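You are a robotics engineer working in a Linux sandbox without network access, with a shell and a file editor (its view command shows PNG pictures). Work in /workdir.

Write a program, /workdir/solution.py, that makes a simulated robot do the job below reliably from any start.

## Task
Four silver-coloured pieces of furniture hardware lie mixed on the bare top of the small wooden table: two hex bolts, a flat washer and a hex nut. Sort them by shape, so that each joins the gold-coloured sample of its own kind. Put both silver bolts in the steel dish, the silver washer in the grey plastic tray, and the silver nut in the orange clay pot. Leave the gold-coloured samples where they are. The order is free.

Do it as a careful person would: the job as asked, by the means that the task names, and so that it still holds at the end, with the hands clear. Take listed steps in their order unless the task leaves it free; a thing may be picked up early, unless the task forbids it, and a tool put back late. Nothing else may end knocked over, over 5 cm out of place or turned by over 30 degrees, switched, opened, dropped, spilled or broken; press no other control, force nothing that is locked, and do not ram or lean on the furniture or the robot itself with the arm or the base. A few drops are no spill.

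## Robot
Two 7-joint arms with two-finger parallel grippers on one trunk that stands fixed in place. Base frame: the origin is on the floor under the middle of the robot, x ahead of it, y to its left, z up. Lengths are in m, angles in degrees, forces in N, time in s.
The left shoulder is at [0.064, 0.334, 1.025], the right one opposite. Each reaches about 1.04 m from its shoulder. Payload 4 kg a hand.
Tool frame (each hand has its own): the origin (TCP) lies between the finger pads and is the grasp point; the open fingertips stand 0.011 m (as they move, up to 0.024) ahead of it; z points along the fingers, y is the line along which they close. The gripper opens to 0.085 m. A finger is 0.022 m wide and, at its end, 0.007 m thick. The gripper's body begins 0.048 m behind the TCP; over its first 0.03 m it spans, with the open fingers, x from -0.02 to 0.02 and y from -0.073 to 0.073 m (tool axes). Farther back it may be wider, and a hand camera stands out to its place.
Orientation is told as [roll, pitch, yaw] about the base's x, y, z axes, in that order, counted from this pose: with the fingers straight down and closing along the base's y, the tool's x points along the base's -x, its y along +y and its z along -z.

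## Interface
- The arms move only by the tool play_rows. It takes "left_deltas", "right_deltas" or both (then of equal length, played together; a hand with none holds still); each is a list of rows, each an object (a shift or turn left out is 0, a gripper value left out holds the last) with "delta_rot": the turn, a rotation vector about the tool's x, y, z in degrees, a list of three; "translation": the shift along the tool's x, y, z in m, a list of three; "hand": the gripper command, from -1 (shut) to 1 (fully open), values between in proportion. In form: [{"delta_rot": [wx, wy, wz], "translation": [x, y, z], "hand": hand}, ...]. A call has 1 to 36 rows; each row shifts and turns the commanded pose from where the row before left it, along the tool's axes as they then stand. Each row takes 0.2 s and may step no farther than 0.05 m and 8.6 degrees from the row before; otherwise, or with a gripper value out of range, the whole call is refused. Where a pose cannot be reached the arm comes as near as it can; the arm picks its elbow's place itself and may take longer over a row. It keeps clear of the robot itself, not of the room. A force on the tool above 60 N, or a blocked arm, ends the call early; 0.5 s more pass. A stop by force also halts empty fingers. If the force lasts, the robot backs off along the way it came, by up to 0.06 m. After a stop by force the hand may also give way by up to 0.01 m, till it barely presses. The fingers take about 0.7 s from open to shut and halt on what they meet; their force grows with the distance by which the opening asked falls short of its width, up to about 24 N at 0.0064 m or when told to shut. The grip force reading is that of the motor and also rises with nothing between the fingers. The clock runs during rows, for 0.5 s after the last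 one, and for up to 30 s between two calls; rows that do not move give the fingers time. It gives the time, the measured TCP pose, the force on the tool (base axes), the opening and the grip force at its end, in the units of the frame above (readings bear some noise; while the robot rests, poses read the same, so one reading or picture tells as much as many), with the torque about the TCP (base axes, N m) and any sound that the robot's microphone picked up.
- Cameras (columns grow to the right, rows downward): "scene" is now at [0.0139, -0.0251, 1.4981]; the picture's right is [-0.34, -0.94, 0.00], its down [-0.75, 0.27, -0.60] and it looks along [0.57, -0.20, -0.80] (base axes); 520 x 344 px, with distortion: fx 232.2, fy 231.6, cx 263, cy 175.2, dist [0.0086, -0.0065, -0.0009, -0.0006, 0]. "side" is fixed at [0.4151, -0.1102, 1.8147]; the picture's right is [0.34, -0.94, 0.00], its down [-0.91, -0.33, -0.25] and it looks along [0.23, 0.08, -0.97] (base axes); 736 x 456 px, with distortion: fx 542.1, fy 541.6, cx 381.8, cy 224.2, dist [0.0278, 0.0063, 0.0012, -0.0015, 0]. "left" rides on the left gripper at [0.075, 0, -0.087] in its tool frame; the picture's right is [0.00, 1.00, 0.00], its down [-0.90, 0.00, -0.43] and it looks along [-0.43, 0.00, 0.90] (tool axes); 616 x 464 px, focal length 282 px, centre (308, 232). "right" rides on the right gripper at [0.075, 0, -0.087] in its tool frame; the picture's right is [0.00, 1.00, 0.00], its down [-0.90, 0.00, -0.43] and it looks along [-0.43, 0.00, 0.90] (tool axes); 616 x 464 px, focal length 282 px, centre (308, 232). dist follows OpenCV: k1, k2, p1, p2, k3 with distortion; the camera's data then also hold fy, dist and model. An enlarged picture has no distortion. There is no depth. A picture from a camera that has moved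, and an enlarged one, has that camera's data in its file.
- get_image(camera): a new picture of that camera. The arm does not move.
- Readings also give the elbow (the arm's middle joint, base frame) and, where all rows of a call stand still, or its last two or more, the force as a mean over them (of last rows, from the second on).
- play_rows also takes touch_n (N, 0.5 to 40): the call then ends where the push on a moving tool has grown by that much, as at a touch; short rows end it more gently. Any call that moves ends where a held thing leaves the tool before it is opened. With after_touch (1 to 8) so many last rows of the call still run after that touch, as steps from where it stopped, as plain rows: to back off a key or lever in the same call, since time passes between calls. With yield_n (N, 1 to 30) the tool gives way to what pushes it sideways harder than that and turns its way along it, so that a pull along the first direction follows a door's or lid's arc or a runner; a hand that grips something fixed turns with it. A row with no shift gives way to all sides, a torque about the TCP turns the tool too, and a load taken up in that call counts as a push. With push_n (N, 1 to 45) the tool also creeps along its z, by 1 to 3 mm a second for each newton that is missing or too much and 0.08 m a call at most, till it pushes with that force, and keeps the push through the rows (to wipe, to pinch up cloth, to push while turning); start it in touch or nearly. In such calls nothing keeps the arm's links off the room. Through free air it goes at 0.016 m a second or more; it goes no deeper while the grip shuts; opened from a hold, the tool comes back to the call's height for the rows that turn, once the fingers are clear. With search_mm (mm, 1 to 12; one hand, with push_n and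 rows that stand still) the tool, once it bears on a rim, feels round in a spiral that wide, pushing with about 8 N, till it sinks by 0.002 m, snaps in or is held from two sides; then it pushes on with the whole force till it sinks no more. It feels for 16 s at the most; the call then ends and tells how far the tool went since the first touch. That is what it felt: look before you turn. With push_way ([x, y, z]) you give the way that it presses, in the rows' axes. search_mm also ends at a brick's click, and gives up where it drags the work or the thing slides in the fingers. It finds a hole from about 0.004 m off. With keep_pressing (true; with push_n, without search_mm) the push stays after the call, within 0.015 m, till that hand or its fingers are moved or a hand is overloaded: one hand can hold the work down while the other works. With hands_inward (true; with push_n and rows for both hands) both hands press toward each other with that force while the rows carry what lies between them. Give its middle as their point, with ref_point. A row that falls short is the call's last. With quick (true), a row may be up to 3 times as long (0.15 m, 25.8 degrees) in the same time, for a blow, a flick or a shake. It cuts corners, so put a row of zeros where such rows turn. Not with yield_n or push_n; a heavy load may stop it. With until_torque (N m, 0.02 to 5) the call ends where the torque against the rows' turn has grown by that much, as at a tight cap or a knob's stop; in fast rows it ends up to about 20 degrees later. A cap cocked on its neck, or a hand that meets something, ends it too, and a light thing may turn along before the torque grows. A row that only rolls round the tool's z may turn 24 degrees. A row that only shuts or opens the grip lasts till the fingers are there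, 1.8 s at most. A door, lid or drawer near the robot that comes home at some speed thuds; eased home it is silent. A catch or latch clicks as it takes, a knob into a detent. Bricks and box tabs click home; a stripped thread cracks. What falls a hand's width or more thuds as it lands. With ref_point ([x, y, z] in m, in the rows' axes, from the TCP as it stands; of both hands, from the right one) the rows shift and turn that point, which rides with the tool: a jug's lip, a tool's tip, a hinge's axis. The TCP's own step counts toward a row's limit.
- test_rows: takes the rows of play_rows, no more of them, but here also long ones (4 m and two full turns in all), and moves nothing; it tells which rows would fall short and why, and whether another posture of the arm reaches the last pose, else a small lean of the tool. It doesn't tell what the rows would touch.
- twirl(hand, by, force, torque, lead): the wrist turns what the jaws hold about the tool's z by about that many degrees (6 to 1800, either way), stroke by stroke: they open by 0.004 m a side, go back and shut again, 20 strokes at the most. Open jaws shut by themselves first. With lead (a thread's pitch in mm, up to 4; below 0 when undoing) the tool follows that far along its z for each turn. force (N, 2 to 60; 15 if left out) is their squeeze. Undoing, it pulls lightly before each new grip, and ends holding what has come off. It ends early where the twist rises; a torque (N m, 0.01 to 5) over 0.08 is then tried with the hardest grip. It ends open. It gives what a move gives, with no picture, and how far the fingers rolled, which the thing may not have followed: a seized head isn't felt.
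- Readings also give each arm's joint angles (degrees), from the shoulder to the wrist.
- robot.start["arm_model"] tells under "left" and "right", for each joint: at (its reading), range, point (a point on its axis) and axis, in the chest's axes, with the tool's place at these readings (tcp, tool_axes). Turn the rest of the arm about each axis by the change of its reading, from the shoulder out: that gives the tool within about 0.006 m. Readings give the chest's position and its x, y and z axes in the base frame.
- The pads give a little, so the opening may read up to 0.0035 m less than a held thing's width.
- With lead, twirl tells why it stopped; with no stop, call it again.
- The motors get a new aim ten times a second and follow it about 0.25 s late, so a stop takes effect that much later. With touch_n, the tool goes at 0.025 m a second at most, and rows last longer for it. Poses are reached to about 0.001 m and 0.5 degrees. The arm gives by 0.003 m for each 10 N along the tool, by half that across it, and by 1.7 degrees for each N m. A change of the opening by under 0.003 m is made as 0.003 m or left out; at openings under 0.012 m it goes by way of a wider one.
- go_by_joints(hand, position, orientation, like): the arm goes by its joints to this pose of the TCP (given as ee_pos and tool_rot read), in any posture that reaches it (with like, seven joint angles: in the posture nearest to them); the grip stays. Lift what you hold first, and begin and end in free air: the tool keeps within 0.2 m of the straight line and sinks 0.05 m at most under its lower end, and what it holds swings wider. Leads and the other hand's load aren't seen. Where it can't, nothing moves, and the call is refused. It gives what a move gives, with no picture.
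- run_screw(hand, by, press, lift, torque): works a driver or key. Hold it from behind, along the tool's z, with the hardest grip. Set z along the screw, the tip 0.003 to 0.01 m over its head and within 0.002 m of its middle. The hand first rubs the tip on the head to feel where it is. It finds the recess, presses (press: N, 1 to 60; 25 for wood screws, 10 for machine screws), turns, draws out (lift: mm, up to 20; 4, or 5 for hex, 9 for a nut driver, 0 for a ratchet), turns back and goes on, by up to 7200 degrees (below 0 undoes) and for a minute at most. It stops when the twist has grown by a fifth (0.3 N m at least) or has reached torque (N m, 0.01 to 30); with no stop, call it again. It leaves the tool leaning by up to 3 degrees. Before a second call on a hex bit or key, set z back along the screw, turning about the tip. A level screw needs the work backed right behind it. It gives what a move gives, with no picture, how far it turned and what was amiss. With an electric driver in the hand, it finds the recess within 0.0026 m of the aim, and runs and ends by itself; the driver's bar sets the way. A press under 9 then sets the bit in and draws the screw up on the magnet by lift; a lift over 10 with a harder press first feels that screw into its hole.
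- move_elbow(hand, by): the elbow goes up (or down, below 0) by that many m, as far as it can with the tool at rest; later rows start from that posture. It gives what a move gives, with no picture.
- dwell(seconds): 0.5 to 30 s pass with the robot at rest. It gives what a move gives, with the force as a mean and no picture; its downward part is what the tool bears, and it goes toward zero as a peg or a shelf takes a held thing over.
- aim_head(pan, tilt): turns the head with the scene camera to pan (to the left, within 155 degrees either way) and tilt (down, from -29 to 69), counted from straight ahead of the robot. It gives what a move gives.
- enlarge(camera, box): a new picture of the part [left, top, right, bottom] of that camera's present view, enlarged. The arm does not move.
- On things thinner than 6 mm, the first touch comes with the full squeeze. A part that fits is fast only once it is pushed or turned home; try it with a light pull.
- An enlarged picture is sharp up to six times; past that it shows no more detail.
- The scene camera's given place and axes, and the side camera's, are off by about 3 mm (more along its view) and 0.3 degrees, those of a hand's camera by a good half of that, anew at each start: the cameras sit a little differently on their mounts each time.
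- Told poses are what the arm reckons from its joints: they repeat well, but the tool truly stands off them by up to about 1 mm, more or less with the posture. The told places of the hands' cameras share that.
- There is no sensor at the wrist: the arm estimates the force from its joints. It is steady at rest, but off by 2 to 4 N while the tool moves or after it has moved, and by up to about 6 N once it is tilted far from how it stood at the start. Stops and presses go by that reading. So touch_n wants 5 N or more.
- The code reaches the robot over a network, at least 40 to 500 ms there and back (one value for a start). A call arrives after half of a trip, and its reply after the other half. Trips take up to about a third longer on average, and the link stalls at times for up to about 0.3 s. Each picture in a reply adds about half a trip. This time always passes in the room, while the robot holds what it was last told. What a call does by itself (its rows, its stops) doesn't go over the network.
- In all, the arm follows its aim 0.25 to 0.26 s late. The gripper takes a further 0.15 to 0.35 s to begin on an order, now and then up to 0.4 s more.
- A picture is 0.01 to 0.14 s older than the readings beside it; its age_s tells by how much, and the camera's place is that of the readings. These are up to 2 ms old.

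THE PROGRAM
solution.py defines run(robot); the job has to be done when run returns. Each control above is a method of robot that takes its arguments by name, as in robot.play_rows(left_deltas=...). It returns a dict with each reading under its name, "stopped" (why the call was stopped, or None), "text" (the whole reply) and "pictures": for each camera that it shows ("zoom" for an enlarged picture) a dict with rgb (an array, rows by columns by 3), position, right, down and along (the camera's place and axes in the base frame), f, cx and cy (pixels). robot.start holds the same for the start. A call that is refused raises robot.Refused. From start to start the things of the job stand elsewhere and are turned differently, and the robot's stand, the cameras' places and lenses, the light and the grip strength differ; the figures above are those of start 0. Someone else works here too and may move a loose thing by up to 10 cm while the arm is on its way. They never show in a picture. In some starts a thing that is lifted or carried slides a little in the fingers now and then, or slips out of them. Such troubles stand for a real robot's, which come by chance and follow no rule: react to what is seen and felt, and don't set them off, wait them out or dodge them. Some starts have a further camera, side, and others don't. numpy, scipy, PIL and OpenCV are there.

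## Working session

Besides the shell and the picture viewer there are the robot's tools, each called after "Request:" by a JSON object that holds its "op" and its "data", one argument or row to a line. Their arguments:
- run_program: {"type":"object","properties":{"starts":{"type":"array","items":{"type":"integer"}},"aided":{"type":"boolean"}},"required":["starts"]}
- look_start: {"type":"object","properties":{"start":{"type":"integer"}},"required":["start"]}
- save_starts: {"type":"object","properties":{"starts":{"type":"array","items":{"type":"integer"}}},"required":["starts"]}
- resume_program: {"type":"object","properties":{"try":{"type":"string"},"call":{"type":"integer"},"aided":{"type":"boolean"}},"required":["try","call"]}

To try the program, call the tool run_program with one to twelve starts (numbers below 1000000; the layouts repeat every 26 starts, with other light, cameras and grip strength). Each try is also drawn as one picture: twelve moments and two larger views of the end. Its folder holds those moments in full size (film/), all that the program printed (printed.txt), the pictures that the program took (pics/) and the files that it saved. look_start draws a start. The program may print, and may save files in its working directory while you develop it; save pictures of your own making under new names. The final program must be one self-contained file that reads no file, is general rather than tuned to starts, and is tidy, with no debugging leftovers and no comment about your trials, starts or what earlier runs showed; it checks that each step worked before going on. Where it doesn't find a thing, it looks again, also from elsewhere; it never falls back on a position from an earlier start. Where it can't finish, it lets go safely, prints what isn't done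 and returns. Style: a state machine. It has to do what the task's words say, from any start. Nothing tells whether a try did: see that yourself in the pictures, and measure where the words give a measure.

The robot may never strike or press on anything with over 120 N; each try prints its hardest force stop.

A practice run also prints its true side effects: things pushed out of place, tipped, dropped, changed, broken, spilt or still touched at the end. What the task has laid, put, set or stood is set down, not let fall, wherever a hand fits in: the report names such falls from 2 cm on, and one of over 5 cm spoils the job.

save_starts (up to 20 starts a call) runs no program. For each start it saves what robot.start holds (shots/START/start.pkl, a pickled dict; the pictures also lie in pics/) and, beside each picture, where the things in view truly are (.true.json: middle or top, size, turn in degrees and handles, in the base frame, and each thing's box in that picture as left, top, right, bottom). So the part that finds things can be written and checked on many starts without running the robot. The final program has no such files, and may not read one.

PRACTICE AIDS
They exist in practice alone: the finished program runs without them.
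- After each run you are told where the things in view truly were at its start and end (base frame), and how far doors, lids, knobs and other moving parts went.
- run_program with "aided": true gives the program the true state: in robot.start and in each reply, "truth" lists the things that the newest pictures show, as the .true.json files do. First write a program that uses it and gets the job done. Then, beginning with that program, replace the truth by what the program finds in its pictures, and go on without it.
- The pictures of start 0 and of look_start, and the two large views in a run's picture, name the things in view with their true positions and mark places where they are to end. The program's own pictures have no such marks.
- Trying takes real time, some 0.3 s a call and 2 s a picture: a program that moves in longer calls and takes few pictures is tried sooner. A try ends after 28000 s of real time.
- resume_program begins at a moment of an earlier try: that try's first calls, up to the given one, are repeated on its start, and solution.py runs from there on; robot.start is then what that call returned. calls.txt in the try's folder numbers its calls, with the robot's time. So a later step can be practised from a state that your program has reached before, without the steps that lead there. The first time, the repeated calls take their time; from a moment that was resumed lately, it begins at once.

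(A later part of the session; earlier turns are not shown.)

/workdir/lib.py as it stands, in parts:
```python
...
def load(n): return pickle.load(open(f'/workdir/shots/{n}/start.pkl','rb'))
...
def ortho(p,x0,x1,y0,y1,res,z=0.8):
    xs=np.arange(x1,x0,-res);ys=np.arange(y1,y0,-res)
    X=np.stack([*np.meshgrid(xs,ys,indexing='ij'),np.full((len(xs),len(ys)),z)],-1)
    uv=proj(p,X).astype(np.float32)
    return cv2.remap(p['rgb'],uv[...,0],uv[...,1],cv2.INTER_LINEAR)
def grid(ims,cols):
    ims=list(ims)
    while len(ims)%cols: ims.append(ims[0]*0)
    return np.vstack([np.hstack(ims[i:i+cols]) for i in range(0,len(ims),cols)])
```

Request:
{"op": "run_program", "data": {
  "starts": [104,105,106,107,108,109,110,111,112,113,114,115]
}}

```text
start 104: the program ran to its end; ended at 204 s after 102 calls; force stops 0; side effects: none; picture: runs/025_start104/film.png
truly, at the start (base frame, m): hex bolt middle [0.61, -0.102, 0.81], turned -129.0 degrees; steel parts dish middle [0.747, -0.03, 0.816], turned -90.0 degrees; hex bolt middle [0.605, -0.347, 0.808], turned 51.0 degrees; flat washer middle [0.562, -0.003, 0.801], turned 48.0 degrees; mini paint tray middle [0.777, -0.24, 0.817], turned -90.0 degrees; hex nut middle [0.634, -0.235, 0.806], turned 110.0 degrees; clay pot middle [0.747, 0.11, 0.839], turned -90.0 degrees; furnace service switch middle [0.262, 0.315, 0.865], turned to 25.0 degrees (shut -25.0, open 25.0); hex nut middle [0.747, 0.11, 0.811], turned -90.0 degrees; hex bolt middle [0.747, -0.03, 0.814], turned -90.0 degrees
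truly, at the end (base frame, m): hex bolt middle [0.773, -0.029, 0.814], turned -89.0 degrees; steel parts dish middle [0.747, -0.03, 0.816], turned -90.0 degrees; hex bolt middle [0.726, -0.026, 0.812], turned 91.0 degrees; flat washer middle [0.756, -0.239, 0.804], turned 55.0 degrees; mini paint tray middle [0.777, -0.24, 0.817], turned -90.0 degrees; hex nut middle [0.746, 0.101, 0.824], turned 138.0 degrees; clay pot middle [0.747, 0.11, 0.839], turned -89.0 degrees; hex bolt middle [0.747, -0.03, 0.814], turned -90.0 degrees
truly, parts that move: furnace service switch turns from -25 (shut) to 25 (open) degrees: 25 at the start, 25 to 25 on the way, 25 at the end
A bolt is in the dish.
take: the nut is not where it was
A bolt is in the dish.
A washer is in the tray.
A nut is in the pot.
Done: all four parts were seen in their vessels.

start 105: the program ran to its end; ended at 291 s after 130 calls; force stops 0; side effects: flat washer was let fall 3 cm into its place; picture: runs/025_start105/film.png
truly, at the start (base frame, m): hex bolt middle [0.53, 0.044, 0.81], turned -107.0 degrees; steel parts dish middle [0.78, -0.057, 0.816], turned -90.0 degrees; hex bolt middle [0.764, -0.36, 0.808], turned 179.0 degrees; flat washer middle [0.666, -0.28, 0.801], turned -5.0 degrees; mini paint tray middle [0.81, -0.267, 0.817], turned -90.0 degrees; hex nut middle [0.651, -0.111, 0.806], turned 46.0 degrees; clay pot middle [0.78, 0.083, 0.839], turned -90.0 degrees; furnace service switch middle [0.262, 0.315, 0.865], turned to 25.0 degrees (shut -25.0, open 25.0)
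truly, at the end (base frame, m): hex bolt middle [0.76, -0.059, 0.814], turned -72.0 degrees; steel parts dish middle [0.78, -0.057, 0.816], turned -90.0 degrees; hex bolt middle [0.804, -0.052, 0.812], turned 98.0 degrees; flat washer middle [0.757, -0.272, 0.804], turned 3.0 degrees; mini paint tray middle [0.81, -0.267, 0.817], turned -90.0 degrees; hex nut middle [0.777, 0.08, 0.824], turned 42.0 degrees; clay pot middle [0.78, 0.082, 0.839], turned -90.0 degrees; gas alarm test key middle [0.962, -0.08, 1.23], slid to -0.0 (shut 0.0, open 0.004)
truly, parts that move: furnace service switch turns from -25 (shut) to 25 (open) degrees: 25 at the start, 25 to 25 on the way, 25 at the end; gas alarm test key slides from 0 (shut) to 4 (open) mm: -0 at the start, -0 to -0 on the way, -0 at the end
carry: stopped in row 10 (right hand): the held thing left the tool; the commanded pose is now the measured one
carry: stopped in row 7 (right hand): the held thing left the tool; the commanded pose is now the measured one
A nut is in the pot.
A bolt is in the dish.
A bolt is in the dish.
carry: stopped in row 10 (right hand): the held thing left the tool; the commanded pose is now the measured one
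A washer is in the tray.
inspect: no nut is where one was seen
Done: all four parts were seen in their vessels.

start 106: the program ran to its end; ended at 159 s after 90 calls; force stops 0; side effects: none; picture: runs/025_start106/film.png
truly, at the start (base frame, m): hex bolt middle [0.666, 0.018, 0.81], turned 31.0 degrees; steel parts dish middle [0.78, -0.125, 0.816], turned -90.0 degrees; hex bolt middle [0.53, -0.364, 0.808], turned 12.0 degrees; flat washer middle [0.588, -0.233, 0.801], turned 159.0 degrees; mini paint tray middle [0.81, -0.335, 0.817], turned -90.0 degrees; hex nut middle [0.72, -0.242, 0.806], turned -165.0 degrees; clay pot middle [0.78, 0.015, 0.839], turned -90.0 degrees; furnace service switch middle [0.262, 0.265, 0.865], turned to 25.0 degrees (shut -25.0, open 25.0); hex nut middle [0.78, 0.015, 0.811], turned -90.0 degrees; furnace mode dial middle [0.3, 0.41, 0.86], turned to 0.0 degrees (shut 0.0, open 120.0)
truly, at the end (base frame, m): hex bolt middle [0.807, -0.125, 0.814], turned 87.0 degrees; steel parts dish middle [0.78, -0.125, 0.816], turned -90.0 degrees; hex bolt middle [0.758, -0.118, 0.812], turned 81.0 degrees; flat washer middle [0.789, -0.335, 0.804], turned 159.0 degrees; mini paint tray middle [0.81, -0.335, 0.817], turned -90.0 degrees; hex nut middle [0.771, 0.012, 0.824], turned -117.0 degrees; clay pot middle [0.78, 0.015, 0.839], turned -90.0 degrees; gas alarm test key middle [0.962, -0.13, 1.23], slid to -0.0 (shut 0.0, open 0.004); hex bolt middle [0.78, -0.125, 0.814], turned -90.0 degrees
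truly, parts that move: furnace service switch turns from -25 (shut) to 25 (open) degrees: 25 at the start, 25 to 25 on the way, 25 at the end; furnace mode dial turns from 0 (shut) to 120 (open) degrees: 0 at the start, 0 to 0 on the way, 0 at the end; gas alarm test key slides from 0 (shut) to 4 (open) mm: -0 at the start, -0 to -0 on the way, -0 at the end
A bolt is in the dish.
A washer is in the tray.
A nut is in the pot.
A bolt is in the dish.
Done: all four parts were seen in their vessels.

start 107: the program ran to its end; ended at 180 s after 94 calls; force stops 0; side effects: none; picture: runs/025_start107/film.png
truly, at the start (base frame, m): hex bolt middle [0.703, 0.003, 0.81], turned -177.0 degrees; steel parts dish middle [0.83, -0.06, 0.816], turned -90.0 degrees; hex bolt middle [0.641, -0.235, 0.808], turned 91.0 degrees; flat washer middle [0.806, -0.155, 0.801], turned 40.0 degrees; mini paint tray middle [0.86, -0.27, 0.817], turned -90.0 degrees; hex nut middle [0.634, -0.108, 0.806], turned 149.0 degrees; clay pot middle [0.83, 0.08, 0.839], turned -90.0 degrees; furnace service switch middle [0.312, 0.315, 0.865], turned to 25.0 degrees (shut -25.0, open 25.0)
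truly, at the end (base frame, m): hex bolt middle [0.856, -0.062, 0.814], turned 77.0 degrees; steel parts dish middle [0.83, -0.06, 0.816], turned -90.0 degrees; hex bolt middle [0.811, -0.06, 0.812], turned 86.0 degrees; flat washer middle [0.84, -0.273, 0.804], turned 41.0 degrees; mini paint tray middle [0.86, -0.27, 0.817], turned -90.0 degrees; hex nut middle [0.827, 0.073, 0.824], turned 148.0 degrees; clay pot middle [0.83, 0.077, 0.839], turned -91.0 degrees; gas alarm test key middle [1.012, -0.08, 1.23], slid to -0.0 (shut 0.0, open 0.004)
truly, parts that move: furnace service switch turns from -25 (shut) to 25 (open) degrees: 25 at the start, 25 to 25 on the way, 25 at the end; gas alarm test key slides from 0 (shut) to 4 (open) mm: -0 at the start, -0 to -0 on the way, -0 at the end
A bolt is in the dish.
A nut is in the pot.
A bolt is in the dish.
A washer is in the tray.
Done: all four parts were seen in their vessels.

start 108: the program ran to its end; ended at 243 s after 115 calls; force stops 0; side effects: none; picture: runs/025_start108/film.png
truly, at the start (base frame, m): hex bolt middle [0.587, 0.179, 0.81], turned -68.0 degrees; steel parts dish middle [0.685, -0.03, 0.816], turned -90.0 degrees; hex bolt middle [0.524, -0.036, 0.808], turned -14.0 degrees; flat washer middle [0.587, -0.12, 0.801], turned -81.0 degrees; mini paint tray middle [0.715, -0.24, 0.817], turned -90.0 degrees; hex nut middle [0.522, -0.326, 0.806], turned 54.0 degrees; clay pot middle [0.685, 0.11, 0.839], turned -90.0 degrees; furnace service switch middle [0.262, 0.315, 0.865], turned to 25.0 degrees (shut -25.0, open 25.0)
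truly, at the end (base frame, m): hex bolt middle [0.708, -0.031, 0.813], turned -83.0 degrees; steel parts dish middle [0.685, -0.03, 0.816], turned -90.0 degrees; hex bolt middle [0.669, -0.039, 0.811], turned -71.0 degrees; flat washer middle [0.694, -0.239, 0.804], turned -85.0 degrees; mini paint tray middle [0.715, -0.24, 0.817], turned -90.0 degrees; hex nut middle [0.684, 0.111, 0.824], turned 96.0 degrees; clay pot middle [0.685, 0.11, 0.839], turned -90.0 degrees; gas alarm test key middle [0.962, -0.08, 1.23], slid to -0.0 (shut 0.0, open 0.004); hex bolt middle [0.685, -0.03, 0.814], turned -90.0 degrees
truly, parts that move: furnace service switch turns from -25 (shut) to 25 (open) degrees: 25 at the start, 25 to 25 on the way, 25 at the end; gas alarm test key slides from 0 (shut) to 4 (open) mm: -0 at the start, -0 to -0 on the way, -0 at the end; furnace mode dial turns from 0 (shut) to 120 (open) degrees: 0 at the start, 0 to 0 on the way, 0 at the end
take: the nut is not where it was
A nut is in the pot.
A bolt is in the dish.
A washer is in the tray.
carry: stopped in row 7 (right hand): the held thing left the tool; the commanded pose is now the measured one
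A bolt is in the dish.
Done: all four parts were seen in their vessels.

start 109: the program ran to its end; ended at 202 s after 107 calls; force stops 0; side effects: none; picture: runs/025_start109/film.png
truly, at the start (base frame, m): hex bolt middle [0.663, 0.074, 0.81], turned -130.0 degrees; steel parts dish middle [0.86, -0.03, 0.816], turned -90.0 degrees; hex bolt middle [0.656, -0.171, 0.808], turned 124.0 degrees; flat washer middle [0.652, -0.241, 0.801], turned 120.0 degrees; mini paint tray middle [0.89, -0.24, 0.817], turned -90.0 degrees; hex nut middle [0.566, -0.157, 0.806], turned -4.0 degrees; clay pot middle [0.86, 0.11, 0.839], turned -90.0 degrees; furnace service switch middle [0.262, 0.315, 0.865], turned to 25.0 degrees (shut -25.0, open 25.0)
truly, at the end (base frame, m): hex bolt middle [0.887, -0.031, 0.814], turned 80.0 degrees; steel parts dish middle [0.86, -0.03, 0.816], turned -90.0 degrees; hex bolt middle [0.84, -0.025, 0.812], turned 94.0 degrees; flat washer middle [0.871, -0.24, 0.804], turned 111.0 degrees; mini paint tray middle [0.89, -0.24, 0.817], turned -90.0 degrees; hex nut middle [0.863, 0.112, 0.824], turned 43.0 degrees; clay pot middle [0.859, 0.11, 0.839], turned -92.0 degrees; gas alarm test key middle [0.962, -0.08, 1.23], slid to -0.0 (shut 0.0, open 0.004)
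truly, parts that move: furnace service switch turns from -25 (shut) to 25 (open) degrees: 25 at the start, 25 to 25 on the way, 25 at the end; gas alarm test key slides from 0 (shut) to 4 (open) mm: -0 at the start, -0 to -0 on the way, -0 at the end
A nut is in the pot.
A washer is in the tray.
take: the bolt is not where it was
A bolt is in the dish.
A bolt is in the dish.
Done: all four parts were seen in their vessels.

start 110: the program ran to its end; ended at 209 s after 103 calls; force stops 0; side effects: none; picture: runs/025_start110/film.png
truly, at the start (base frame, m): hex bolt middle [0.549, 0.121, 0.81], turned -132.0 degrees; steel parts dish middle [0.717, -0.03, 0.816], turned -90.0 degrees; hex bolt middle [0.623, 0.045, 0.808], turned 178.0 degrees; flat washer middle [0.672, -0.13, 0.801], turned -153.0 degrees; mini paint tray middle [0.747, -0.24, 0.817], turned -90.0 degrees; hex nut middle [0.596, -0.24, 0.806], turned 5.0 degrees; clay pot middle [0.717, 0.11, 0.839], turned -90.0 degrees; furnace service switch middle [0.262, 0.315, 0.865], turned to 25.0 degrees (shut -25.0, open 25.0); furnace mode dial middle [0.3, 0.46, 0.86], turned to 0.0 degrees (shut 0.0, open 120.0); hex bolt middle [0.717, -0.03, 0.814], turned -90.0 degrees
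truly, at the end (base frame, m): hex bolt middle [0.688, -0.032, 0.813], turned -100.0 degrees; steel parts dish middle [0.717, -0.03, 0.816], turned -90.0 degrees; hex bolt middle [0.742, -0.03, 0.811], turned 86.0 degrees; flat washer middle [0.726, -0.241, 0.804], turned -153.0 degrees; mini paint tray middle [0.747, -0.24, 0.817], turned -90.0 degrees; hex nut middle [0.715, 0.109, 0.824], turned 33.0 degrees; clay pot middle [0.717, 0.109, 0.839], turned -90.0 degrees; gas alarm test key middle [0.962, -0.08, 1.23], slid to -0.0 (shut 0.0, open 0.004); hex bolt middle [0.717, -0.03, 0.814], turned -91.0 degrees
truly, parts that move: furnace service switch turns from -25 (shut) to 25 (open) degrees: 25 at the start, 25 to 25 on the way, 25 at the end; furnace mode dial turns from 0 (shut) to 120 (open) degrees: 0 at the start, 0 to 0 on the way, 0 at the end; gas alarm test key slides from 0 (shut) to 4 (open) mm: -0 at the start, -0 to -0 on the way, -0 at the end
A nut is in the pot.
A washer is in the tray.
take: the bolt is not where it was
A bolt is in the dish.
A bolt is in the dish.
Done: all four parts were seen in their vessels.

start 111: the program ran to its end; ended at 166 s after 87 calls; force stops 0; side effects: none; picture: runs/025_start111/film.png
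truly, at the start (base frame, m): hex bolt middle [0.646, 0.044, 0.81], turned 8.0 degrees; steel parts dish middle [0.749, -0.08, 0.816], turned -90.0 degrees; hex bolt middle [0.548, 0.052, 0.808], turned -135.0 degrees; flat washer middle [0.569, -0.157, 0.801], turned 99.0 degrees; mini paint tray middle [0.779, -0.29, 0.817], turned -90.0 degrees; hex nut middle [0.684, -0.191, 0.806], turned -129.0 degrees; clay pot middle [0.749, 0.06, 0.839], turned -90.0 degrees; furnace service switch middle [0.262, 0.265, 0.865], turned to 25.0 degrees (shut -25.0, open 25.0); hex nut middle [0.749, 0.06, 0.811], turned -90.0 degrees; furnace mode dial middle [0.3, 0.41, 0.86], turned to 0.0 degrees (shut 0.0, open 120.0); hex bolt middle [0.749, -0.08, 0.814], turned -90.0 degrees
truly, at the end (base frame, m): hex bolt middle [0.77, -0.079, 0.814], turned -89.0 degrees; steel parts dish middle [0.749, -0.08, 0.816], turned -90.0 degrees; hex bolt middle [0.723, -0.081, 0.811], turned -95.0 degrees; flat washer middle [0.759, -0.291, 0.804], turned 94.0 degrees; mini paint tray middle [0.779, -0.29, 0.817], turned -90.0 degrees; hex nut middle [0.741, 0.061, 0.824], turned 172.0 degrees; clay pot middle [0.748, 0.06, 0.839], turned -91.0 degrees; hex bolt middle [0.748, -0.08, 0.814], turned -89.0 degrees
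truly, parts that move: furnace service switch turns from -25 (shut) to 25 (open) degrees: 25 at the start, 25 to 25 on the way, 25 at the end; furnace mode dial turns from 0 (shut) to 120 (open) degrees: 0 at the start, 0 to 0 on the way, 0 at the end
A washer is in the tray.
A bolt is in the dish.
A nut is in the pot.
A bolt is in the dish.
Done: all four parts were seen in their vessels.

start 112: the program ran to its end; ended at 176 s after 84 calls; force stops 0; side effects: none; picture: runs/025_start112/film.png
truly, at the start (base frame, m): hex bolt middle [0.618, 0.115, 0.81], turned -163.0 degrees; steel parts dish middle [0.702, -0.03, 0.816], turned -90.0 degrees; hex bolt middle [0.519, -0.118, 0.808], turned -84.0 degrees; flat washer middle [0.603, 0.028, 0.801], turned -159.0 degrees; mini paint tray middle [0.732, -0.24, 0.817], turned -90.0 degrees; hex nut middle [0.549, -0.212, 0.806], turned -127.0 degrees; clay pot middle [0.702, 0.11, 0.839], turned -90.0 degrees; furnace service switch middle [0.262, 0.315, 0.865], turned to 25.0 degrees (shut -25.0, open 25.0); furnace mode dial middle [0.3, 0.46, 0.86], turned to 0.0 degrees (shut 0.0, open 120.0); hex nut middle [0.702, 0.11, 0.811], turned -90.0 degrees; hex bolt middle [0.702, -0.03, 0.814], turned -90.0 degrees
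truly, at the end (base frame, m): hex bolt middle [0.724, -0.03, 0.814], turned 88.0 degrees; steel parts dish middle [0.702, -0.03, 0.816], turned -90.0 degrees; hex bolt middle [0.69, -0.037, 0.811], turned -72.0 degrees; flat washer middle [0.711, -0.239, 0.804], turned -163.0 degrees; mini paint tray middle [0.732, -0.24, 0.817], turned -90.0 degrees; hex nut middle [0.701, 0.109, 0.824], turned -87.0 degrees; clay pot middle [0.702, 0.11, 0.839], turned -90.0 degrees; gas alarm test key middle [0.962, -0.08, 1.23], slid to -0.0 (shut 0.0, open 0.004); hex bolt middle [0.703, -0.03, 0.814], turned -91.0 degrees
truly, parts that move: furnace service switch turns from -25 (shut) to 25 (open) degrees: 25 at the start, 25 to 25 on the way, 25 at the end; furnace mode dial turns from 0 (shut) to 120 (open) degrees: 0 at the start, 0 to 0 on the way, 0 at the end; gas alarm test key slides from 0 (shut) to 4 (open) mm: -0 at the start, -0 to -0 on the way, -0 at the end
A nut is in the pot.
A bolt is in the dish.
A washer is in the tray.
A bolt is in the dish.
Done: all four parts were seen in their vessels.

start 113: the program ran to its end; ended at 239 s after 124 calls; force stops 0; side effects: none; picture: runs/025_start113/film.png
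truly, at the start (base frame, m): hex bolt middle [0.569, 0.18, 0.81], turned -164.0 degrees; steel parts dish middle [0.676, -0.03, 0.816], turned -90.0 degrees; hex bolt middle [0.516, -0.294, 0.808], turned 105.0 degrees; flat washer middle [0.533, -0.051, 0.801], turned 38.0 degrees; mini paint tray middle [0.706, -0.24, 0.817], turned -90.0 degrees; hex nut middle [0.659, -0.344, 0.806], turned -128.0 degrees; clay pot middle [0.676, 0.11, 0.839], turned -90.0 degrees; furnace service switch middle [0.262, 0.315, 0.865], turned to 25.0 degrees (shut -25.0, open 25.0); hex nut middle [0.676, 0.11, 0.811], turned -90.0 degrees; hex bolt middle [0.676, -0.03, 0.814], turned -90.0 degrees
truly, at the end (base frame, m): hex bolt middle [0.698, -0.026, 0.814], turned 90.0 degrees; steel parts dish middle [0.676, -0.03, 0.816], turned -90.0 degrees; hex bolt middle [0.649, -0.026, 0.811], turned 89.0 degrees; flat washer middle [0.685, -0.239, 0.804], turned 45.0 degrees; mini paint tray middle [0.706, -0.24, 0.817], turned -90.0 degrees; hex nut middle [0.676, 0.112, 0.824], turned -81.0 degrees; clay pot middle [0.676, 0.11, 0.839], turned -90.0 degrees; gas alarm test key middle [0.962, -0.08, 1.23], slid to -0.0 (shut 0.0, open 0.004); hex bolt middle [0.676, -0.03, 0.814], turned -90.0 degrees
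truly, parts that move: furnace service switch turns from -25 (shut) to 25 (open) degrees: 25 at the start, 25 to 25 on the way, 25 at the end; gas alarm test key slides from 0 (shut) to 4 (open) mm: -0 at the start, -0 to -0 on the way, -0 at the end; furnace mode dial turns from 0 (shut) to 120 (open) degrees: 0 at the start, 0 to 0 on the way, 0 at the end
A bolt is in the dish.
take: the washer is not properly between the fingers
A washer is in the tray.
carry: stopped in row 15 (right hand): the held thing left the tool; the commanded pose is now the measured one
A nut is in the pot.
A bolt is in the dish.
Done: all four parts were seen in their vessels.

start 114: the program ran to its end; ended at 269 s after 115 calls; force stops 0; side effects: none; picture: runs/025_start114/film.png
truly, at the start (base frame, m): hex bolt middle [0.682, 0.144, 0.81], turned 2.0 degrees; steel parts dish middle [0.78, 0.013, 0.816], turned -90.0 degrees; hex bolt middle [0.558, 0.007, 0.808], turned -143.0 degrees; flat washer middle [0.675, 0.009, 0.801], turned 18.0 degrees; mini paint tray middle [0.81, -0.197, 0.817], turned -90.0 degrees; hex nut middle [0.757, -0.329, 0.806], turned -73.0 degrees; clay pot middle [0.78, 0.153, 0.839], turned -90.0 degrees; furnace service switch middle [0.262, 0.315, 0.865], turned to 25.0 degrees (shut -25.0, open 25.0)
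truly, at the end (base frame, m): hex bolt middle [0.806, 0.013, 0.813], turned 65.0 degrees; steel parts dish middle [0.78, 0.013, 0.816], turned -90.0 degrees; hex bolt middle [0.755, 0.003, 0.811], turned -77.0 degrees; flat washer middle [0.788, -0.195, 0.804], turned 20.0 degrees; mini paint tray middle [0.81, -0.197, 0.817], turned -90.0 degrees; hex nut middle [0.777, 0.146, 0.824], turned -27.0 degrees; clay pot middle [0.78, 0.153, 0.839], turned -89.0 degrees; gas alarm test key middle [0.962, -0.08, 1.23], slid to -0.0 (shut 0.0, open 0.004)
truly, parts that move: furnace service switch turns from -25 (shut) to 25 (open) degrees: 25 at the start, 25 to 25 on the way, 25 at the end; gas alarm test key slides from 0 (shut) to 4 (open) mm: -0 at the start, -0 to -0 on the way, -0 at the end
A bolt is in the dish.
A nut is in the pot.
A washer is in the tray.
carry: stopped in row 6 (right hand): the held thing left the tool; the commanded pose is now the measured one
inspect: no bolt is where one was seen
A bolt is in the dish.
Done: all four parts were seen in their vessels.

start 115: the program ran to its end; ended at 218 s after 106 calls; force stops 0; side effects: none; picture: runs/025_start115/film.png
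truly, at the start (base frame, m): hex bolt middle [0.57, 0.093, 0.81], turned 176.0 degrees; steel parts dish middle [0.698, -0.08, 0.816], turned -90.0 degrees; hex bolt middle [0.558, -0.399, 0.808], turned -140.0 degrees; flat washer middle [0.564, -0.097, 0.801], turned -110.0 degrees; mini paint tray middle [0.728, -0.29, 0.817], turned -90.0 degrees; hex nut middle [0.565, -0.275, 0.806], turned -50.0 degrees; clay pot middle [0.698, 0.06, 0.839], turned -90.0 degrees; furnace service switch middle [0.262, 0.265, 0.865], turned to 25.0 degrees (shut -25.0, open 25.0); hex nut middle [0.698, 0.06, 0.811], turned -90.0 degrees; hex bolt middle [0.698, -0.08, 0.814], turned -90.0 degrees; furnace mode dial middle [0.3, 0.41, 0.86], turned to 0.0 degrees (shut 0.0, open 120.0)
truly, at the end (base frame, m): hex bolt middle [0.717, -0.083, 0.813], turned -98.0 degrees; steel parts dish middle [0.698, -0.08, 0.816], turned -90.0 degrees; hex bolt middle [0.675, -0.072, 0.813], turned 73.0 degrees; flat washer middle [0.709, -0.288, 0.804], turned -113.0 degrees; mini paint tray middle [0.728, -0.29, 0.817], turned -90.0 degrees; hex nut middle [0.694, 0.059, 0.824], turned -30.0 degrees; clay pot middle [0.698, 0.06, 0.839], turned -89.0 degrees; gas alarm test key middle [0.962, -0.13, 1.23], slid to -0.0 (shut 0.0, open 0.004); hex bolt middle [0.698, -0.08, 0.814], turned -90.0 degrees
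truly, parts that move: furnace service switch turns from -25 (shut) to 25 (open) degrees: 25 at the start, 25 to 25 on the way, 25 at the end; furnace mode dial turns from 0 (shut) to 120 (open) degrees: 0 at the start, 0 to 0 on the way, 0 at the end; gas alarm test key slides from 0 (shut) to 4 (open) mm: -0 at the start, -0 to -0 on the way, -0 at the end
carry: stopped in row 8 (right hand): the held thing left the tool; the commanded pose is now the measured one
A nut is in the pot.
A bolt is in the dish.
A washer is in the tray.
A bolt is in the dish.
Done: all four parts were seen in their vessels.
```

```bash
cd /workdir; cp solution.py solution_final_025.py; ls runs/025_start105/film runs/025_start105/pics | tr '\n' ' '; rm -f v/a.png; python3 - <<'E'
import cv2,glob,json,numpy as np
from lib import grid,ortho
ims=[]
dish={104:(.747,-.03),105:(.78,-.057),106:(.78,-.125),107:(.83,-.06),108:(.685,-.03),109:(.86,-.03),110:(.717,-.03),111:(.749,-.08),112:(.702,-.03),113:(.676,-.03),114:(.78,.013),115:(.698,-.08)}
for n,(x,y) in dish.items():
    f=sorted(glob.glob(f'runs/025_start{n}/pics/*_right.png'))[-1]
    p=json.load(open(f[:-3]+'json')); p['rgb']=cv2.imread(f)
    im=ortho(p,x-.12,x+.17,y-.31,y+.23,.00115,.81).copy(); cv2.putText(im,f'{n} {f[-13:-10]}',(4,16),0,.55,(0,255,255),1); ims.append(im)
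cv2.imwrite('v/a.png',grid(ims,3))
E
```

```text
runs/025_start105/film: 00_0s.png 01_31s.png 02_51s.png 03_72s.png 04_90s.png 05_111s.png 06_124s.png 07_147s.png 08_177s.png 09_216s.png 10_255s.png 11_291s.png  runs/025_start105/pics: 000_left.json 000_left.png 000_right.json 000_right.png 000_scene.json 000_scene.png 000_side.json 000_side.png 008_right.json 008_right.png 011_right.json 011_right.png 012_zoom.json 012_zoom.png 015_right.json 015_right.png 016_zoom.json 016_zoom.png 019_right.json 019_right.png 029_right.json 029_right.png 032_right.json 032_right.png 033_zoom.json 033_zoom.png 035_right.json 035_right.png 037_zoom.json 037_zoom.png 040_right.json 040_right.png 055_right.json 055_right.png 058_right.json 058_right.png 059_zoom.json 059_zoom.png 061_right.json 061_right.png 062_zoom.json 062_zoom.png 066_right.json 066_right.png 074_right.json 074_right.png 077_right.json 077_right.png 081_right.json 081_right.png 083_zoom.json 083_zoom.png 085_right.json 085_right.png 086_zoom.json 086_zoom.png 089_right.json 089_right.png 093_right.json 093_right.png 096_right.json 096_right.png 101_right.json 101_right.png 102_zoom.json 102_zoom.png 105_right.json 105_right.png 106_zoom.json 106_zoom.png 109_right.json 109_right.png 115_right.json 115_right.png 117_right.json 117_right.png 122_right.json 122_right.png 123_zoom.json 123_zoom.png 125_right.json 125_right.png 126_zoom.json 126_zoom.png 129_right.json 129_right.png 136_right.json 136_right.png 137_zoom.json 137_zoom.png 139_right.json 139_right.png 152_right.json 152_right.png 154_right.json 154_right.png 155_zoom.json 155_zoom.png 157_right.json 157_right.png 158_zoom.json 158_zoom.png 161_right.json 161_right.png 
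```

View /workdir/v/a.png

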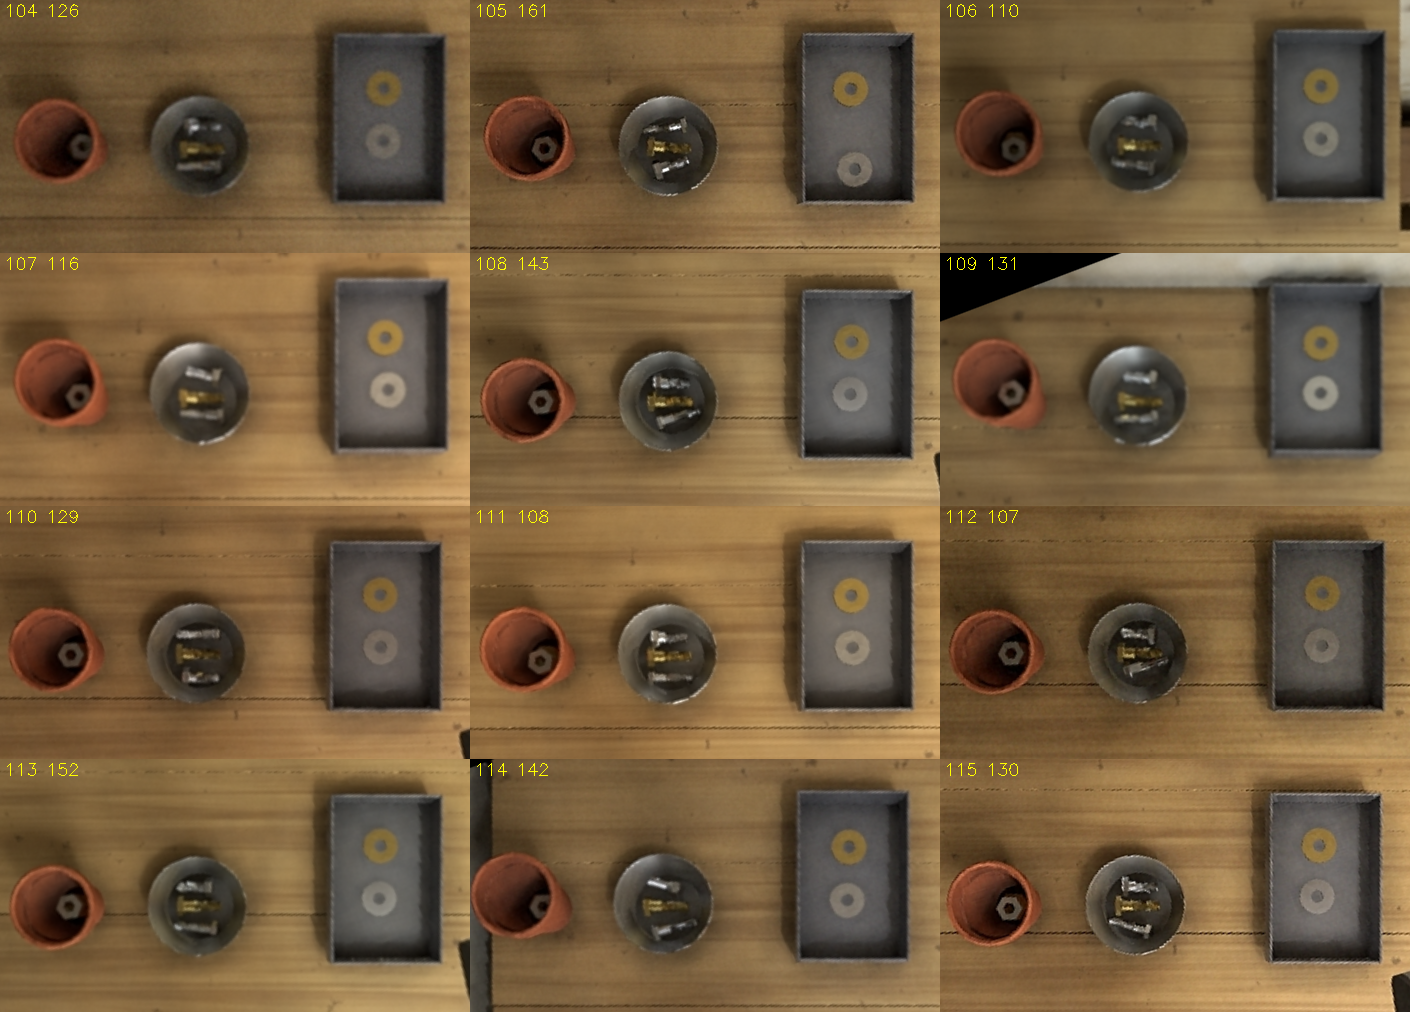

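View /workdir/runs/025_start105/film.png

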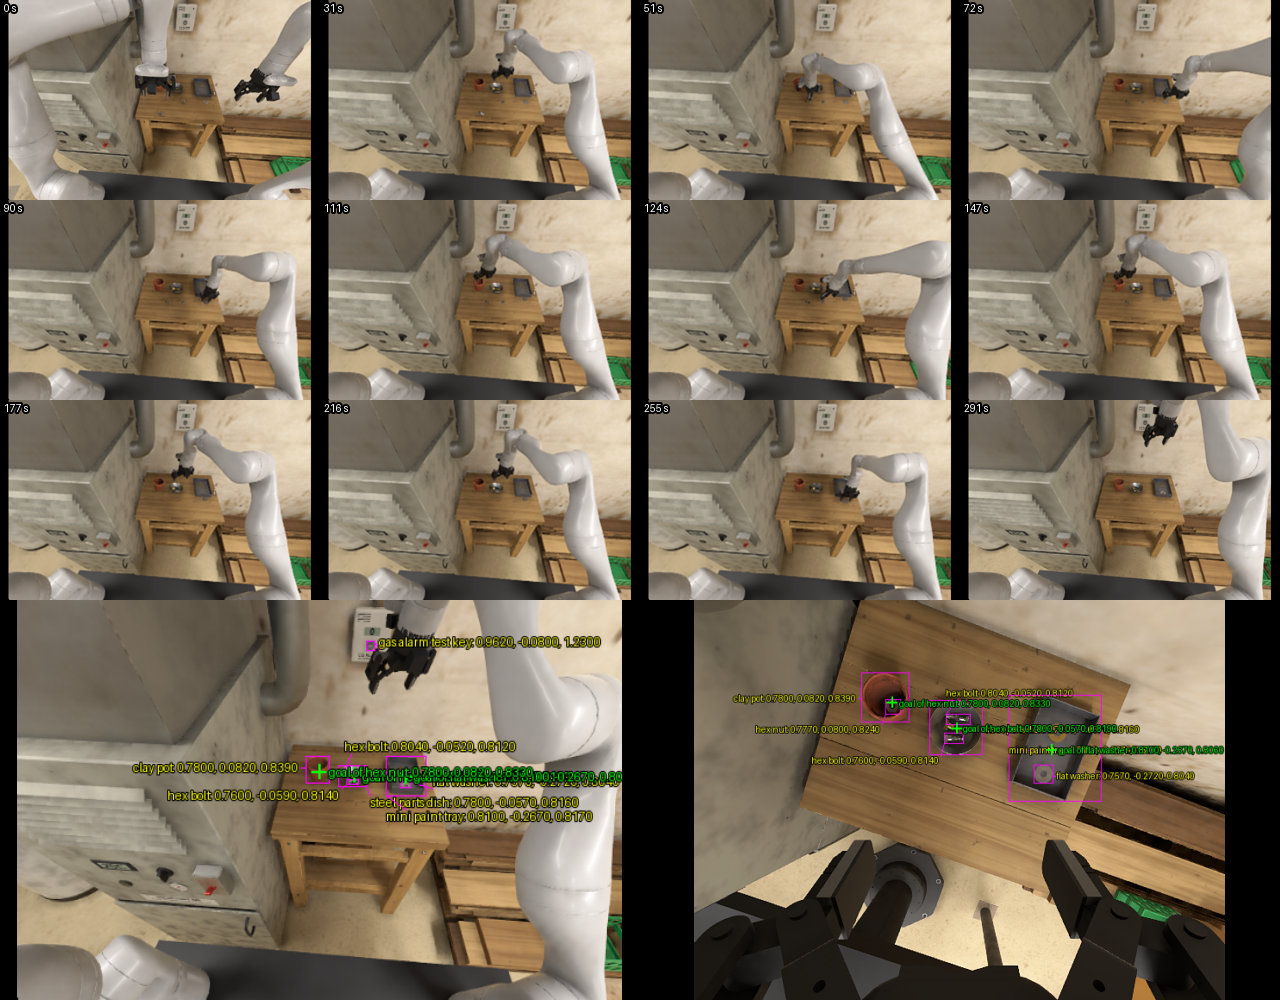

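Request:
{"op": "run_program", "data": {
  "starts": [116,117,118,119,120,121,122]
}}

```text
start 116: the program ran to its end; ended at 194 s after 107 calls; force stops 0; side effects: none; picture: runs/026_start116/film.png
truly, at the start (base frame, m): hex bolt middle [0.401, 0.367, 0.81], turned 178.0 degrees; steel parts dish middle [0.611, 0.27, 0.816], turned -90.0 degrees; hex bolt middle [0.35, 0.147, 0.808], turned 118.0 degrees; flat washer middle [0.369, 0.229, 0.801], turned -24.0 degrees; mini paint tray middle [0.641, 0.06, 0.817], turned -90.0 degrees; hex nut middle [0.468, 0.293, 0.806], turned 2.0 degrees; clay pot middle [0.611, 0.41, 0.839], turned -90.0 degrees; hex nut middle [0.611, 0.41, 0.811], turned -90.0 degrees; hex bolt middle [0.611, 0.27, 0.814], turned -90.0 degrees; flat washer middle [0.681, 0.06, 0.804], turned -90.0 degrees; gas alarm test key middle [0.762, 0.22, 1.23], slid to -0.0 (shut 0.0, open 0.004)
truly, at the end (base frame, m): hex bolt middle [0.633, 0.264, 0.814], turned -91.0 degrees; steel parts dish middle [0.611, 0.27, 0.816], turned -90.0 degrees; hex bolt middle [0.591, 0.274, 0.812], turned 94.0 degrees; flat washer middle [0.62, 0.062, 0.804], turned -18.0 degrees; mini paint tray middle [0.641, 0.06, 0.817], turned -90.0 degrees; hex nut middle [0.61, 0.413, 0.824], turned -8.0 degrees; clay pot middle [0.611, 0.41, 0.839], turned -90.0 degrees; gas alarm test key middle [0.762, 0.22, 1.23], slid to -0.0 (shut 0.0, open 0.004)
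truly, parts that move: gas alarm test key slides from 0 (shut) to 4 (open) mm: -0 at the start, -0 to -0 on the way, -0 at the end; furnace service switch turns from -25 (shut) to 25 (open) degrees: 25 at the start, 25 to 25 on the way, 25 at the end
A bolt is in the dish.
A washer is in the tray.
carry: stopped in row 6 (right hand): the held thing left the tool; the commanded pose is now the measured one
A bolt is in the dish.
A nut is in the pot.
Done: all four parts were seen in their vessels.

start 117: the program ran to its end; ended at 183 s after 98 calls; force stops 0; side effects: none; picture: runs/026_start117/film.png
truly, at the start (base frame, m): hex bolt middle [0.672, 0.067, 0.81], turned -132.0 degrees; steel parts dish middle [0.773, -0.03, 0.816], turned -90.0 degrees; hex bolt middle [0.632, -0.18, 0.808], turned 60.0 degrees; flat washer middle [0.68, 0.145, 0.801], turned 37.0 degrees; mini paint tray middle [0.803, -0.24, 0.817], turned -90.0 degrees; hex nut middle [0.621, -0.269, 0.806], turned 24.0 degrees; clay pot middle [0.773, 0.11, 0.839], turned -90.0 degrees; furnace service switch middle [0.362, 0.315, 0.865], turned to 25.0 degrees (shut -25.0, open 25.0); furnace mode dial middle [0.4, 0.46, 0.86], turned to 0.0 degrees (shut 0.0, open 120.0); hex nut middle [0.773, 0.11, 0.811], turned -90.0 degrees
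truly, at the end (base frame, m): hex bolt middle [0.799, -0.03, 0.814], turned -90.0 degrees; steel parts dish middle [0.773, -0.03, 0.816], turned -90.0 degrees; hex bolt middle [0.758, -0.022, 0.812], turned 88.0 degrees; flat washer middle [0.781, -0.24, 0.804], turned 37.0 degrees; mini paint tray middle [0.803, -0.24, 0.817], turned -90.0 degrees; hex nut middle [0.769, 0.106, 0.824], turned 25.0 degrees; clay pot middle [0.773, 0.11, 0.839], turned -90.0 degrees; gas alarm test key middle [1.062, -0.08, 1.23], slid to -0.0 (shut 0.0, open 0.004); hex bolt middle [0.773, -0.03, 0.814], turned -90.0 degrees
truly, parts that move: furnace service switch turns from -25 (shut) to 25 (open) degrees: 25 at the start, 25 to 25 on the way, 25 at the end; furnace mode dial turns from 0 (shut) to 120 (open) degrees: 0 at the start, 0 to 0 on the way, 0 at the end; gas alarm test key slides from 0 (shut) to 4 (open) mm: -0 at the start, -0 to -0 on the way, -0 at the end
A nut is in the pot.
A bolt is in the dish.
A bolt is in the dish.
A washer is in the tray.
Done: all four parts were seen in their vessels.

start 118: the program ran to its end; ended at 190 s after 89 calls; force stops 0; side effects: none; picture: runs/026_start118/film.png
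truly, at the start (base frame, m): hex bolt middle [0.622, 0.2, 0.81], turned -139.0 degrees; steel parts dish middle [0.715, -0.03, 0.816], turned -90.0 degrees; hex bolt middle [0.624, -0.047, 0.808], turned 101.0 degrees; flat washer middle [0.569, -0.061, 0.801], turned 145.0 degrees; mini paint tray middle [0.745, -0.24, 0.817], turned -90.0 degrees; hex nut middle [0.611, -0.22, 0.806], turned 6.0 degrees; clay pot middle [0.715, 0.11, 0.839], turned -90.0 degrees; furnace service switch middle [0.262, 0.315, 0.865], turned to 25.0 degrees (shut -25.0, open 25.0)
truly, at the end (base frame, m): hex bolt middle [0.731, -0.046, 0.814], turned -103.0 degrees; steel parts dish middle [0.715, -0.03, 0.816], turned -90.0 degrees; hex bolt middle [0.703, -0.027, 0.811], turned 87.0 degrees; flat washer middle [0.724, -0.241, 0.804], turned 147.0 degrees; mini paint tray middle [0.745, -0.24, 0.817], turned -90.0 degrees; hex nut middle [0.713, 0.107, 0.824], turned 33.0 degrees; clay pot middle [0.715, 0.109, 0.839], turned -90.0 degrees; gas alarm test key middle [0.962, -0.08, 1.23], slid to -0.0 (shut 0.0, open 0.004); hex bolt middle [0.716, -0.03, 0.814], turned -87.0 degrees
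truly, parts that move: furnace service switch turns from -25 (shut) to 25 (open) degrees: 25 at the start, 25 to 25 on the way, 25 at the end; gas alarm test key slides from 0 (shut) to 4 (open) mm: -0 at the start, -0 to -0 on the way, -0 at the end; furnace mode dial turns from 0 (shut) to 120 (open) degrees: 0 at the start, 0 to 0 on the way, 0 at the end
A nut is in the pot.
A washer is in the tray.
A bolt is in the dish.
A bolt is in the dish.
Done: all four parts were seen in their vessels.

start 119: the program ran to its end; ended at 174 s after 84 calls; force stops 0; side effects: none; picture: runs/026_start119/film.png
truly, at the start (base frame, m): hex bolt middle [0.567, 0.138, 0.81], turned 142.0 degrees; steel parts dish middle [0.67, -0.03, 0.816], turned -90.0 degrees; hex bolt middle [0.544, 0.023, 0.808], turned 58.0 degrees; flat washer middle [0.569, -0.167, 0.801], turned -88.0 degrees; mini paint tray middle [0.7, -0.24, 0.817], turned -90.0 degrees; hex nut middle [0.549, -0.242, 0.806], turned 64.0 degrees; clay pot middle [0.67, 0.11, 0.839], turned -90.0 degrees; furnace service switch middle [0.262, 0.315, 0.865], turned to 25.0 degrees (shut -25.0, open 25.0); hex bolt middle [0.67, -0.03, 0.814], turned -90.0 degrees
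truly, at the end (base frame, m): hex bolt middle [0.692, -0.032, 0.814], turned 90.0 degrees; steel parts dish middle [0.67, -0.03, 0.816], turned -90.0 degrees; hex bolt middle [0.658, -0.029, 0.811], turned 88.0 degrees; flat washer middle [0.681, -0.241, 0.804], turned -85.0 degrees; mini paint tray middle [0.7, -0.24, 0.817], turned -90.0 degrees; hex nut middle [0.668, 0.107, 0.824], turned 93.0 degrees; clay pot middle [0.671, 0.11, 0.839], turned -91.0 degrees; gas alarm test key middle [0.962, -0.08, 1.23], slid to -0.0 (shut 0.0, open 0.004); hex bolt middle [0.672, -0.03, 0.814], turned -85.0 degrees
truly, parts that move: furnace service switch turns from -25 (shut) to 25 (open) degrees: 25 at the start, 25 to 25 on the way, 25 at the end; gas alarm test key slides from 0 (shut) to 4 (open) mm: -0 at the start, -0 to -0 on the way, -0 at the end; furnace mode dial turns from 0 (shut) to 120 (open) degrees: 0 at the start, 0 to 0 on the way, 0 at the end
A nut is in the pot.
A washer is in the tray.
A bolt is in the dish.
A bolt is in the dish.
Done: all four parts were seen in their vessels.

start 120: the program ran to its end; ended at 179 s after 96 calls; force stops 0; side effects: none; picture: runs/026_start120/film.png
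truly, at the start (base frame, m): hex bolt middle [0.271, 0.114, 0.81], turned 101.0 degrees; steel parts dish middle [0.53, 0.125, 0.816], turned -90.0 degrees; hex bolt middle [0.359, -0.027, 0.808], turned 15.0 degrees; flat washer middle [0.407, -0.081, 0.801], turned 65.0 degrees; mini paint tray middle [0.56, -0.085, 0.817], turned -90.0 degrees; hex nut middle [0.58, 0.013, 0.806], turned 107.0 degrees; clay pot middle [0.53, 0.265, 0.839], turned -90.0 degrees; hex nut middle [0.53, 0.265, 0.811], turned -90.0 degrees; hex bolt middle [0.53, 0.125, 0.814], turned -90.0 degrees; gas alarm test key middle [0.712, 0.17, 1.23], slid to -0.0 (shut 0.0, open 0.004)
truly, at the end (base frame, m): hex bolt middle [0.509, 0.126, 0.814], turned 93.0 degrees; steel parts dish middle [0.53, 0.125, 0.816], turned -90.0 degrees; hex bolt middle [0.543, 0.132, 0.811], turned 97.0 degrees; flat washer middle [0.539, -0.084, 0.804], turned 69.0 degrees; mini paint tray middle [0.56, -0.085, 0.817], turned -90.0 degrees; hex nut middle [0.53, 0.269, 0.824], turned 39.0 degrees; clay pot middle [0.529, 0.265, 0.839], turned -89.0 degrees; gas alarm test key middle [0.712, 0.17, 1.23], slid to -0.0 (shut 0.0, open 0.004); hex bolt middle [0.53, 0.125, 0.814], turned -90.0 degrees
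truly, parts that move: gas alarm test key slides from 0 (shut) to 4 (open) mm: -0 at the start, -0 to -0 on the way, -0 at the end
A bolt is in the dish.
A washer is in the tray.
take: the bolt is not where it was
A bolt is in the dish.
A nut is in the pot.
Done: all four parts were seen in their vessels.

start 121: the program ran to its end; ended at 197 s after 90 calls; force stops 0; side effects: none; picture: runs/026_start121/film.png
truly, at the start (base frame, m): hex bolt middle [0.629, 0.166, 0.81], turned -43.0 degrees; steel parts dish middle [0.834, -0.03, 0.816], turned -90.0 degrees; hex bolt middle [0.691, -0.189, 0.808], turned -178.0 degrees; flat washer middle [0.6, -0.127, 0.801], turned 36.0 degrees; mini paint tray middle [0.864, -0.24, 0.817], turned -90.0 degrees; hex nut middle [0.623, -0.003, 0.806], turned 169.0 degrees; clay pot middle [0.834, 0.11, 0.839], turned -90.0 degrees; furnace service switch middle [0.262, 0.315, 0.865], turned to 25.0 degrees (shut -25.0, open 25.0)
truly, at the end (base frame, m): hex bolt middle [0.855, -0.032, 0.813], turned 80.0 degrees; steel parts dish middle [0.834, -0.03, 0.816], turned -90.0 degrees; hex bolt middle [0.82, -0.029, 0.812], turned 92.0 degrees; flat washer middle [0.844, -0.241, 0.804], turned 36.0 degrees; mini paint tray middle [0.864, -0.24, 0.817], turned -90.0 degrees; hex nut middle [0.837, 0.109, 0.824], turned 179.0 degrees; clay pot middle [0.834, 0.109, 0.839], turned -91.0 degrees; gas alarm test key middle [0.962, -0.08, 1.23], slid to -0.0 (shut 0.0, open 0.004)
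truly, parts that move: furnace service switch turns from -25 (shut) to 25 (open) degrees: 25 at the start, 25 to 25 on the way, 25 at the end; gas alarm test key slides from 0 (shut) to 4 (open) mm: -0 at the start, -0 to -0 on the way, -0 at the end; furnace mode dial turns from 0 (shut) to 120 (open) degrees: 0 at the start, 0 to 0 on the way, 0 at the end
A washer is in the tray.
A bolt is in the dish.
A nut is in the pot.
A bolt is in the dish.
Done: all four parts were seen in their vessels.

start 122: the program ran to its end; ended at 169 s after 91 calls; force stops 0; side effects: none; picture: runs/026_start122/film.png
truly, at the start (base frame, m): hex bolt middle [0.54, 0.05, 0.81], turned 114.0 degrees; steel parts dish middle [0.81, -0.03, 0.816], turned -90.0 degrees; hex bolt middle [0.585, -0.04, 0.808], turned -90.0 degrees; flat washer middle [0.691, -0.277, 0.801], turned -75.0 degrees; mini paint tray middle [0.84, -0.24, 0.817], turned -90.0 degrees; hex nut middle [0.526, -0.286, 0.806], turned 90.0 degrees; clay pot middle [0.81, 0.11, 0.839], turned -90.0 degrees; furnace service switch middle [0.262, 0.315, 0.865], turned to 25.0 degrees (shut -25.0, open 25.0)
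truly, at the end (base frame, m): hex bolt middle [0.835, -0.031, 0.814], turned 72.0 degrees; steel parts dish middle [0.81, -0.03, 0.816], turned -90.0 degrees; hex bolt middle [0.796, -0.04, 0.812], turned -74.0 degrees; flat washer middle [0.82, -0.24, 0.804], turned -65.0 degrees; mini paint tray middle [0.84, -0.24, 0.817], turned -90.0 degrees; hex nut middle [0.817, 0.111, 0.824], turned 125.0 degrees; clay pot middle [0.81, 0.11, 0.839], turned -90.0 degrees; gas alarm test key middle [0.962, -0.08, 1.23], slid to -0.0 (shut 0.0, open 0.004)
truly, parts that move: furnace service switch turns from -25 (shut) to 25 (open) degrees: 25 at the start, 25 to 25 on the way, 25 at the end; gas alarm test key slides from 0 (shut) to 4 (open) mm: -0 at the start, -0 to -0 on the way, -0 at the end
A nut is in the pot.
A bolt is in the dish.
A bolt is in the dish.
A washer is in the tray.
Done: all four parts were seen in their vessels.
```

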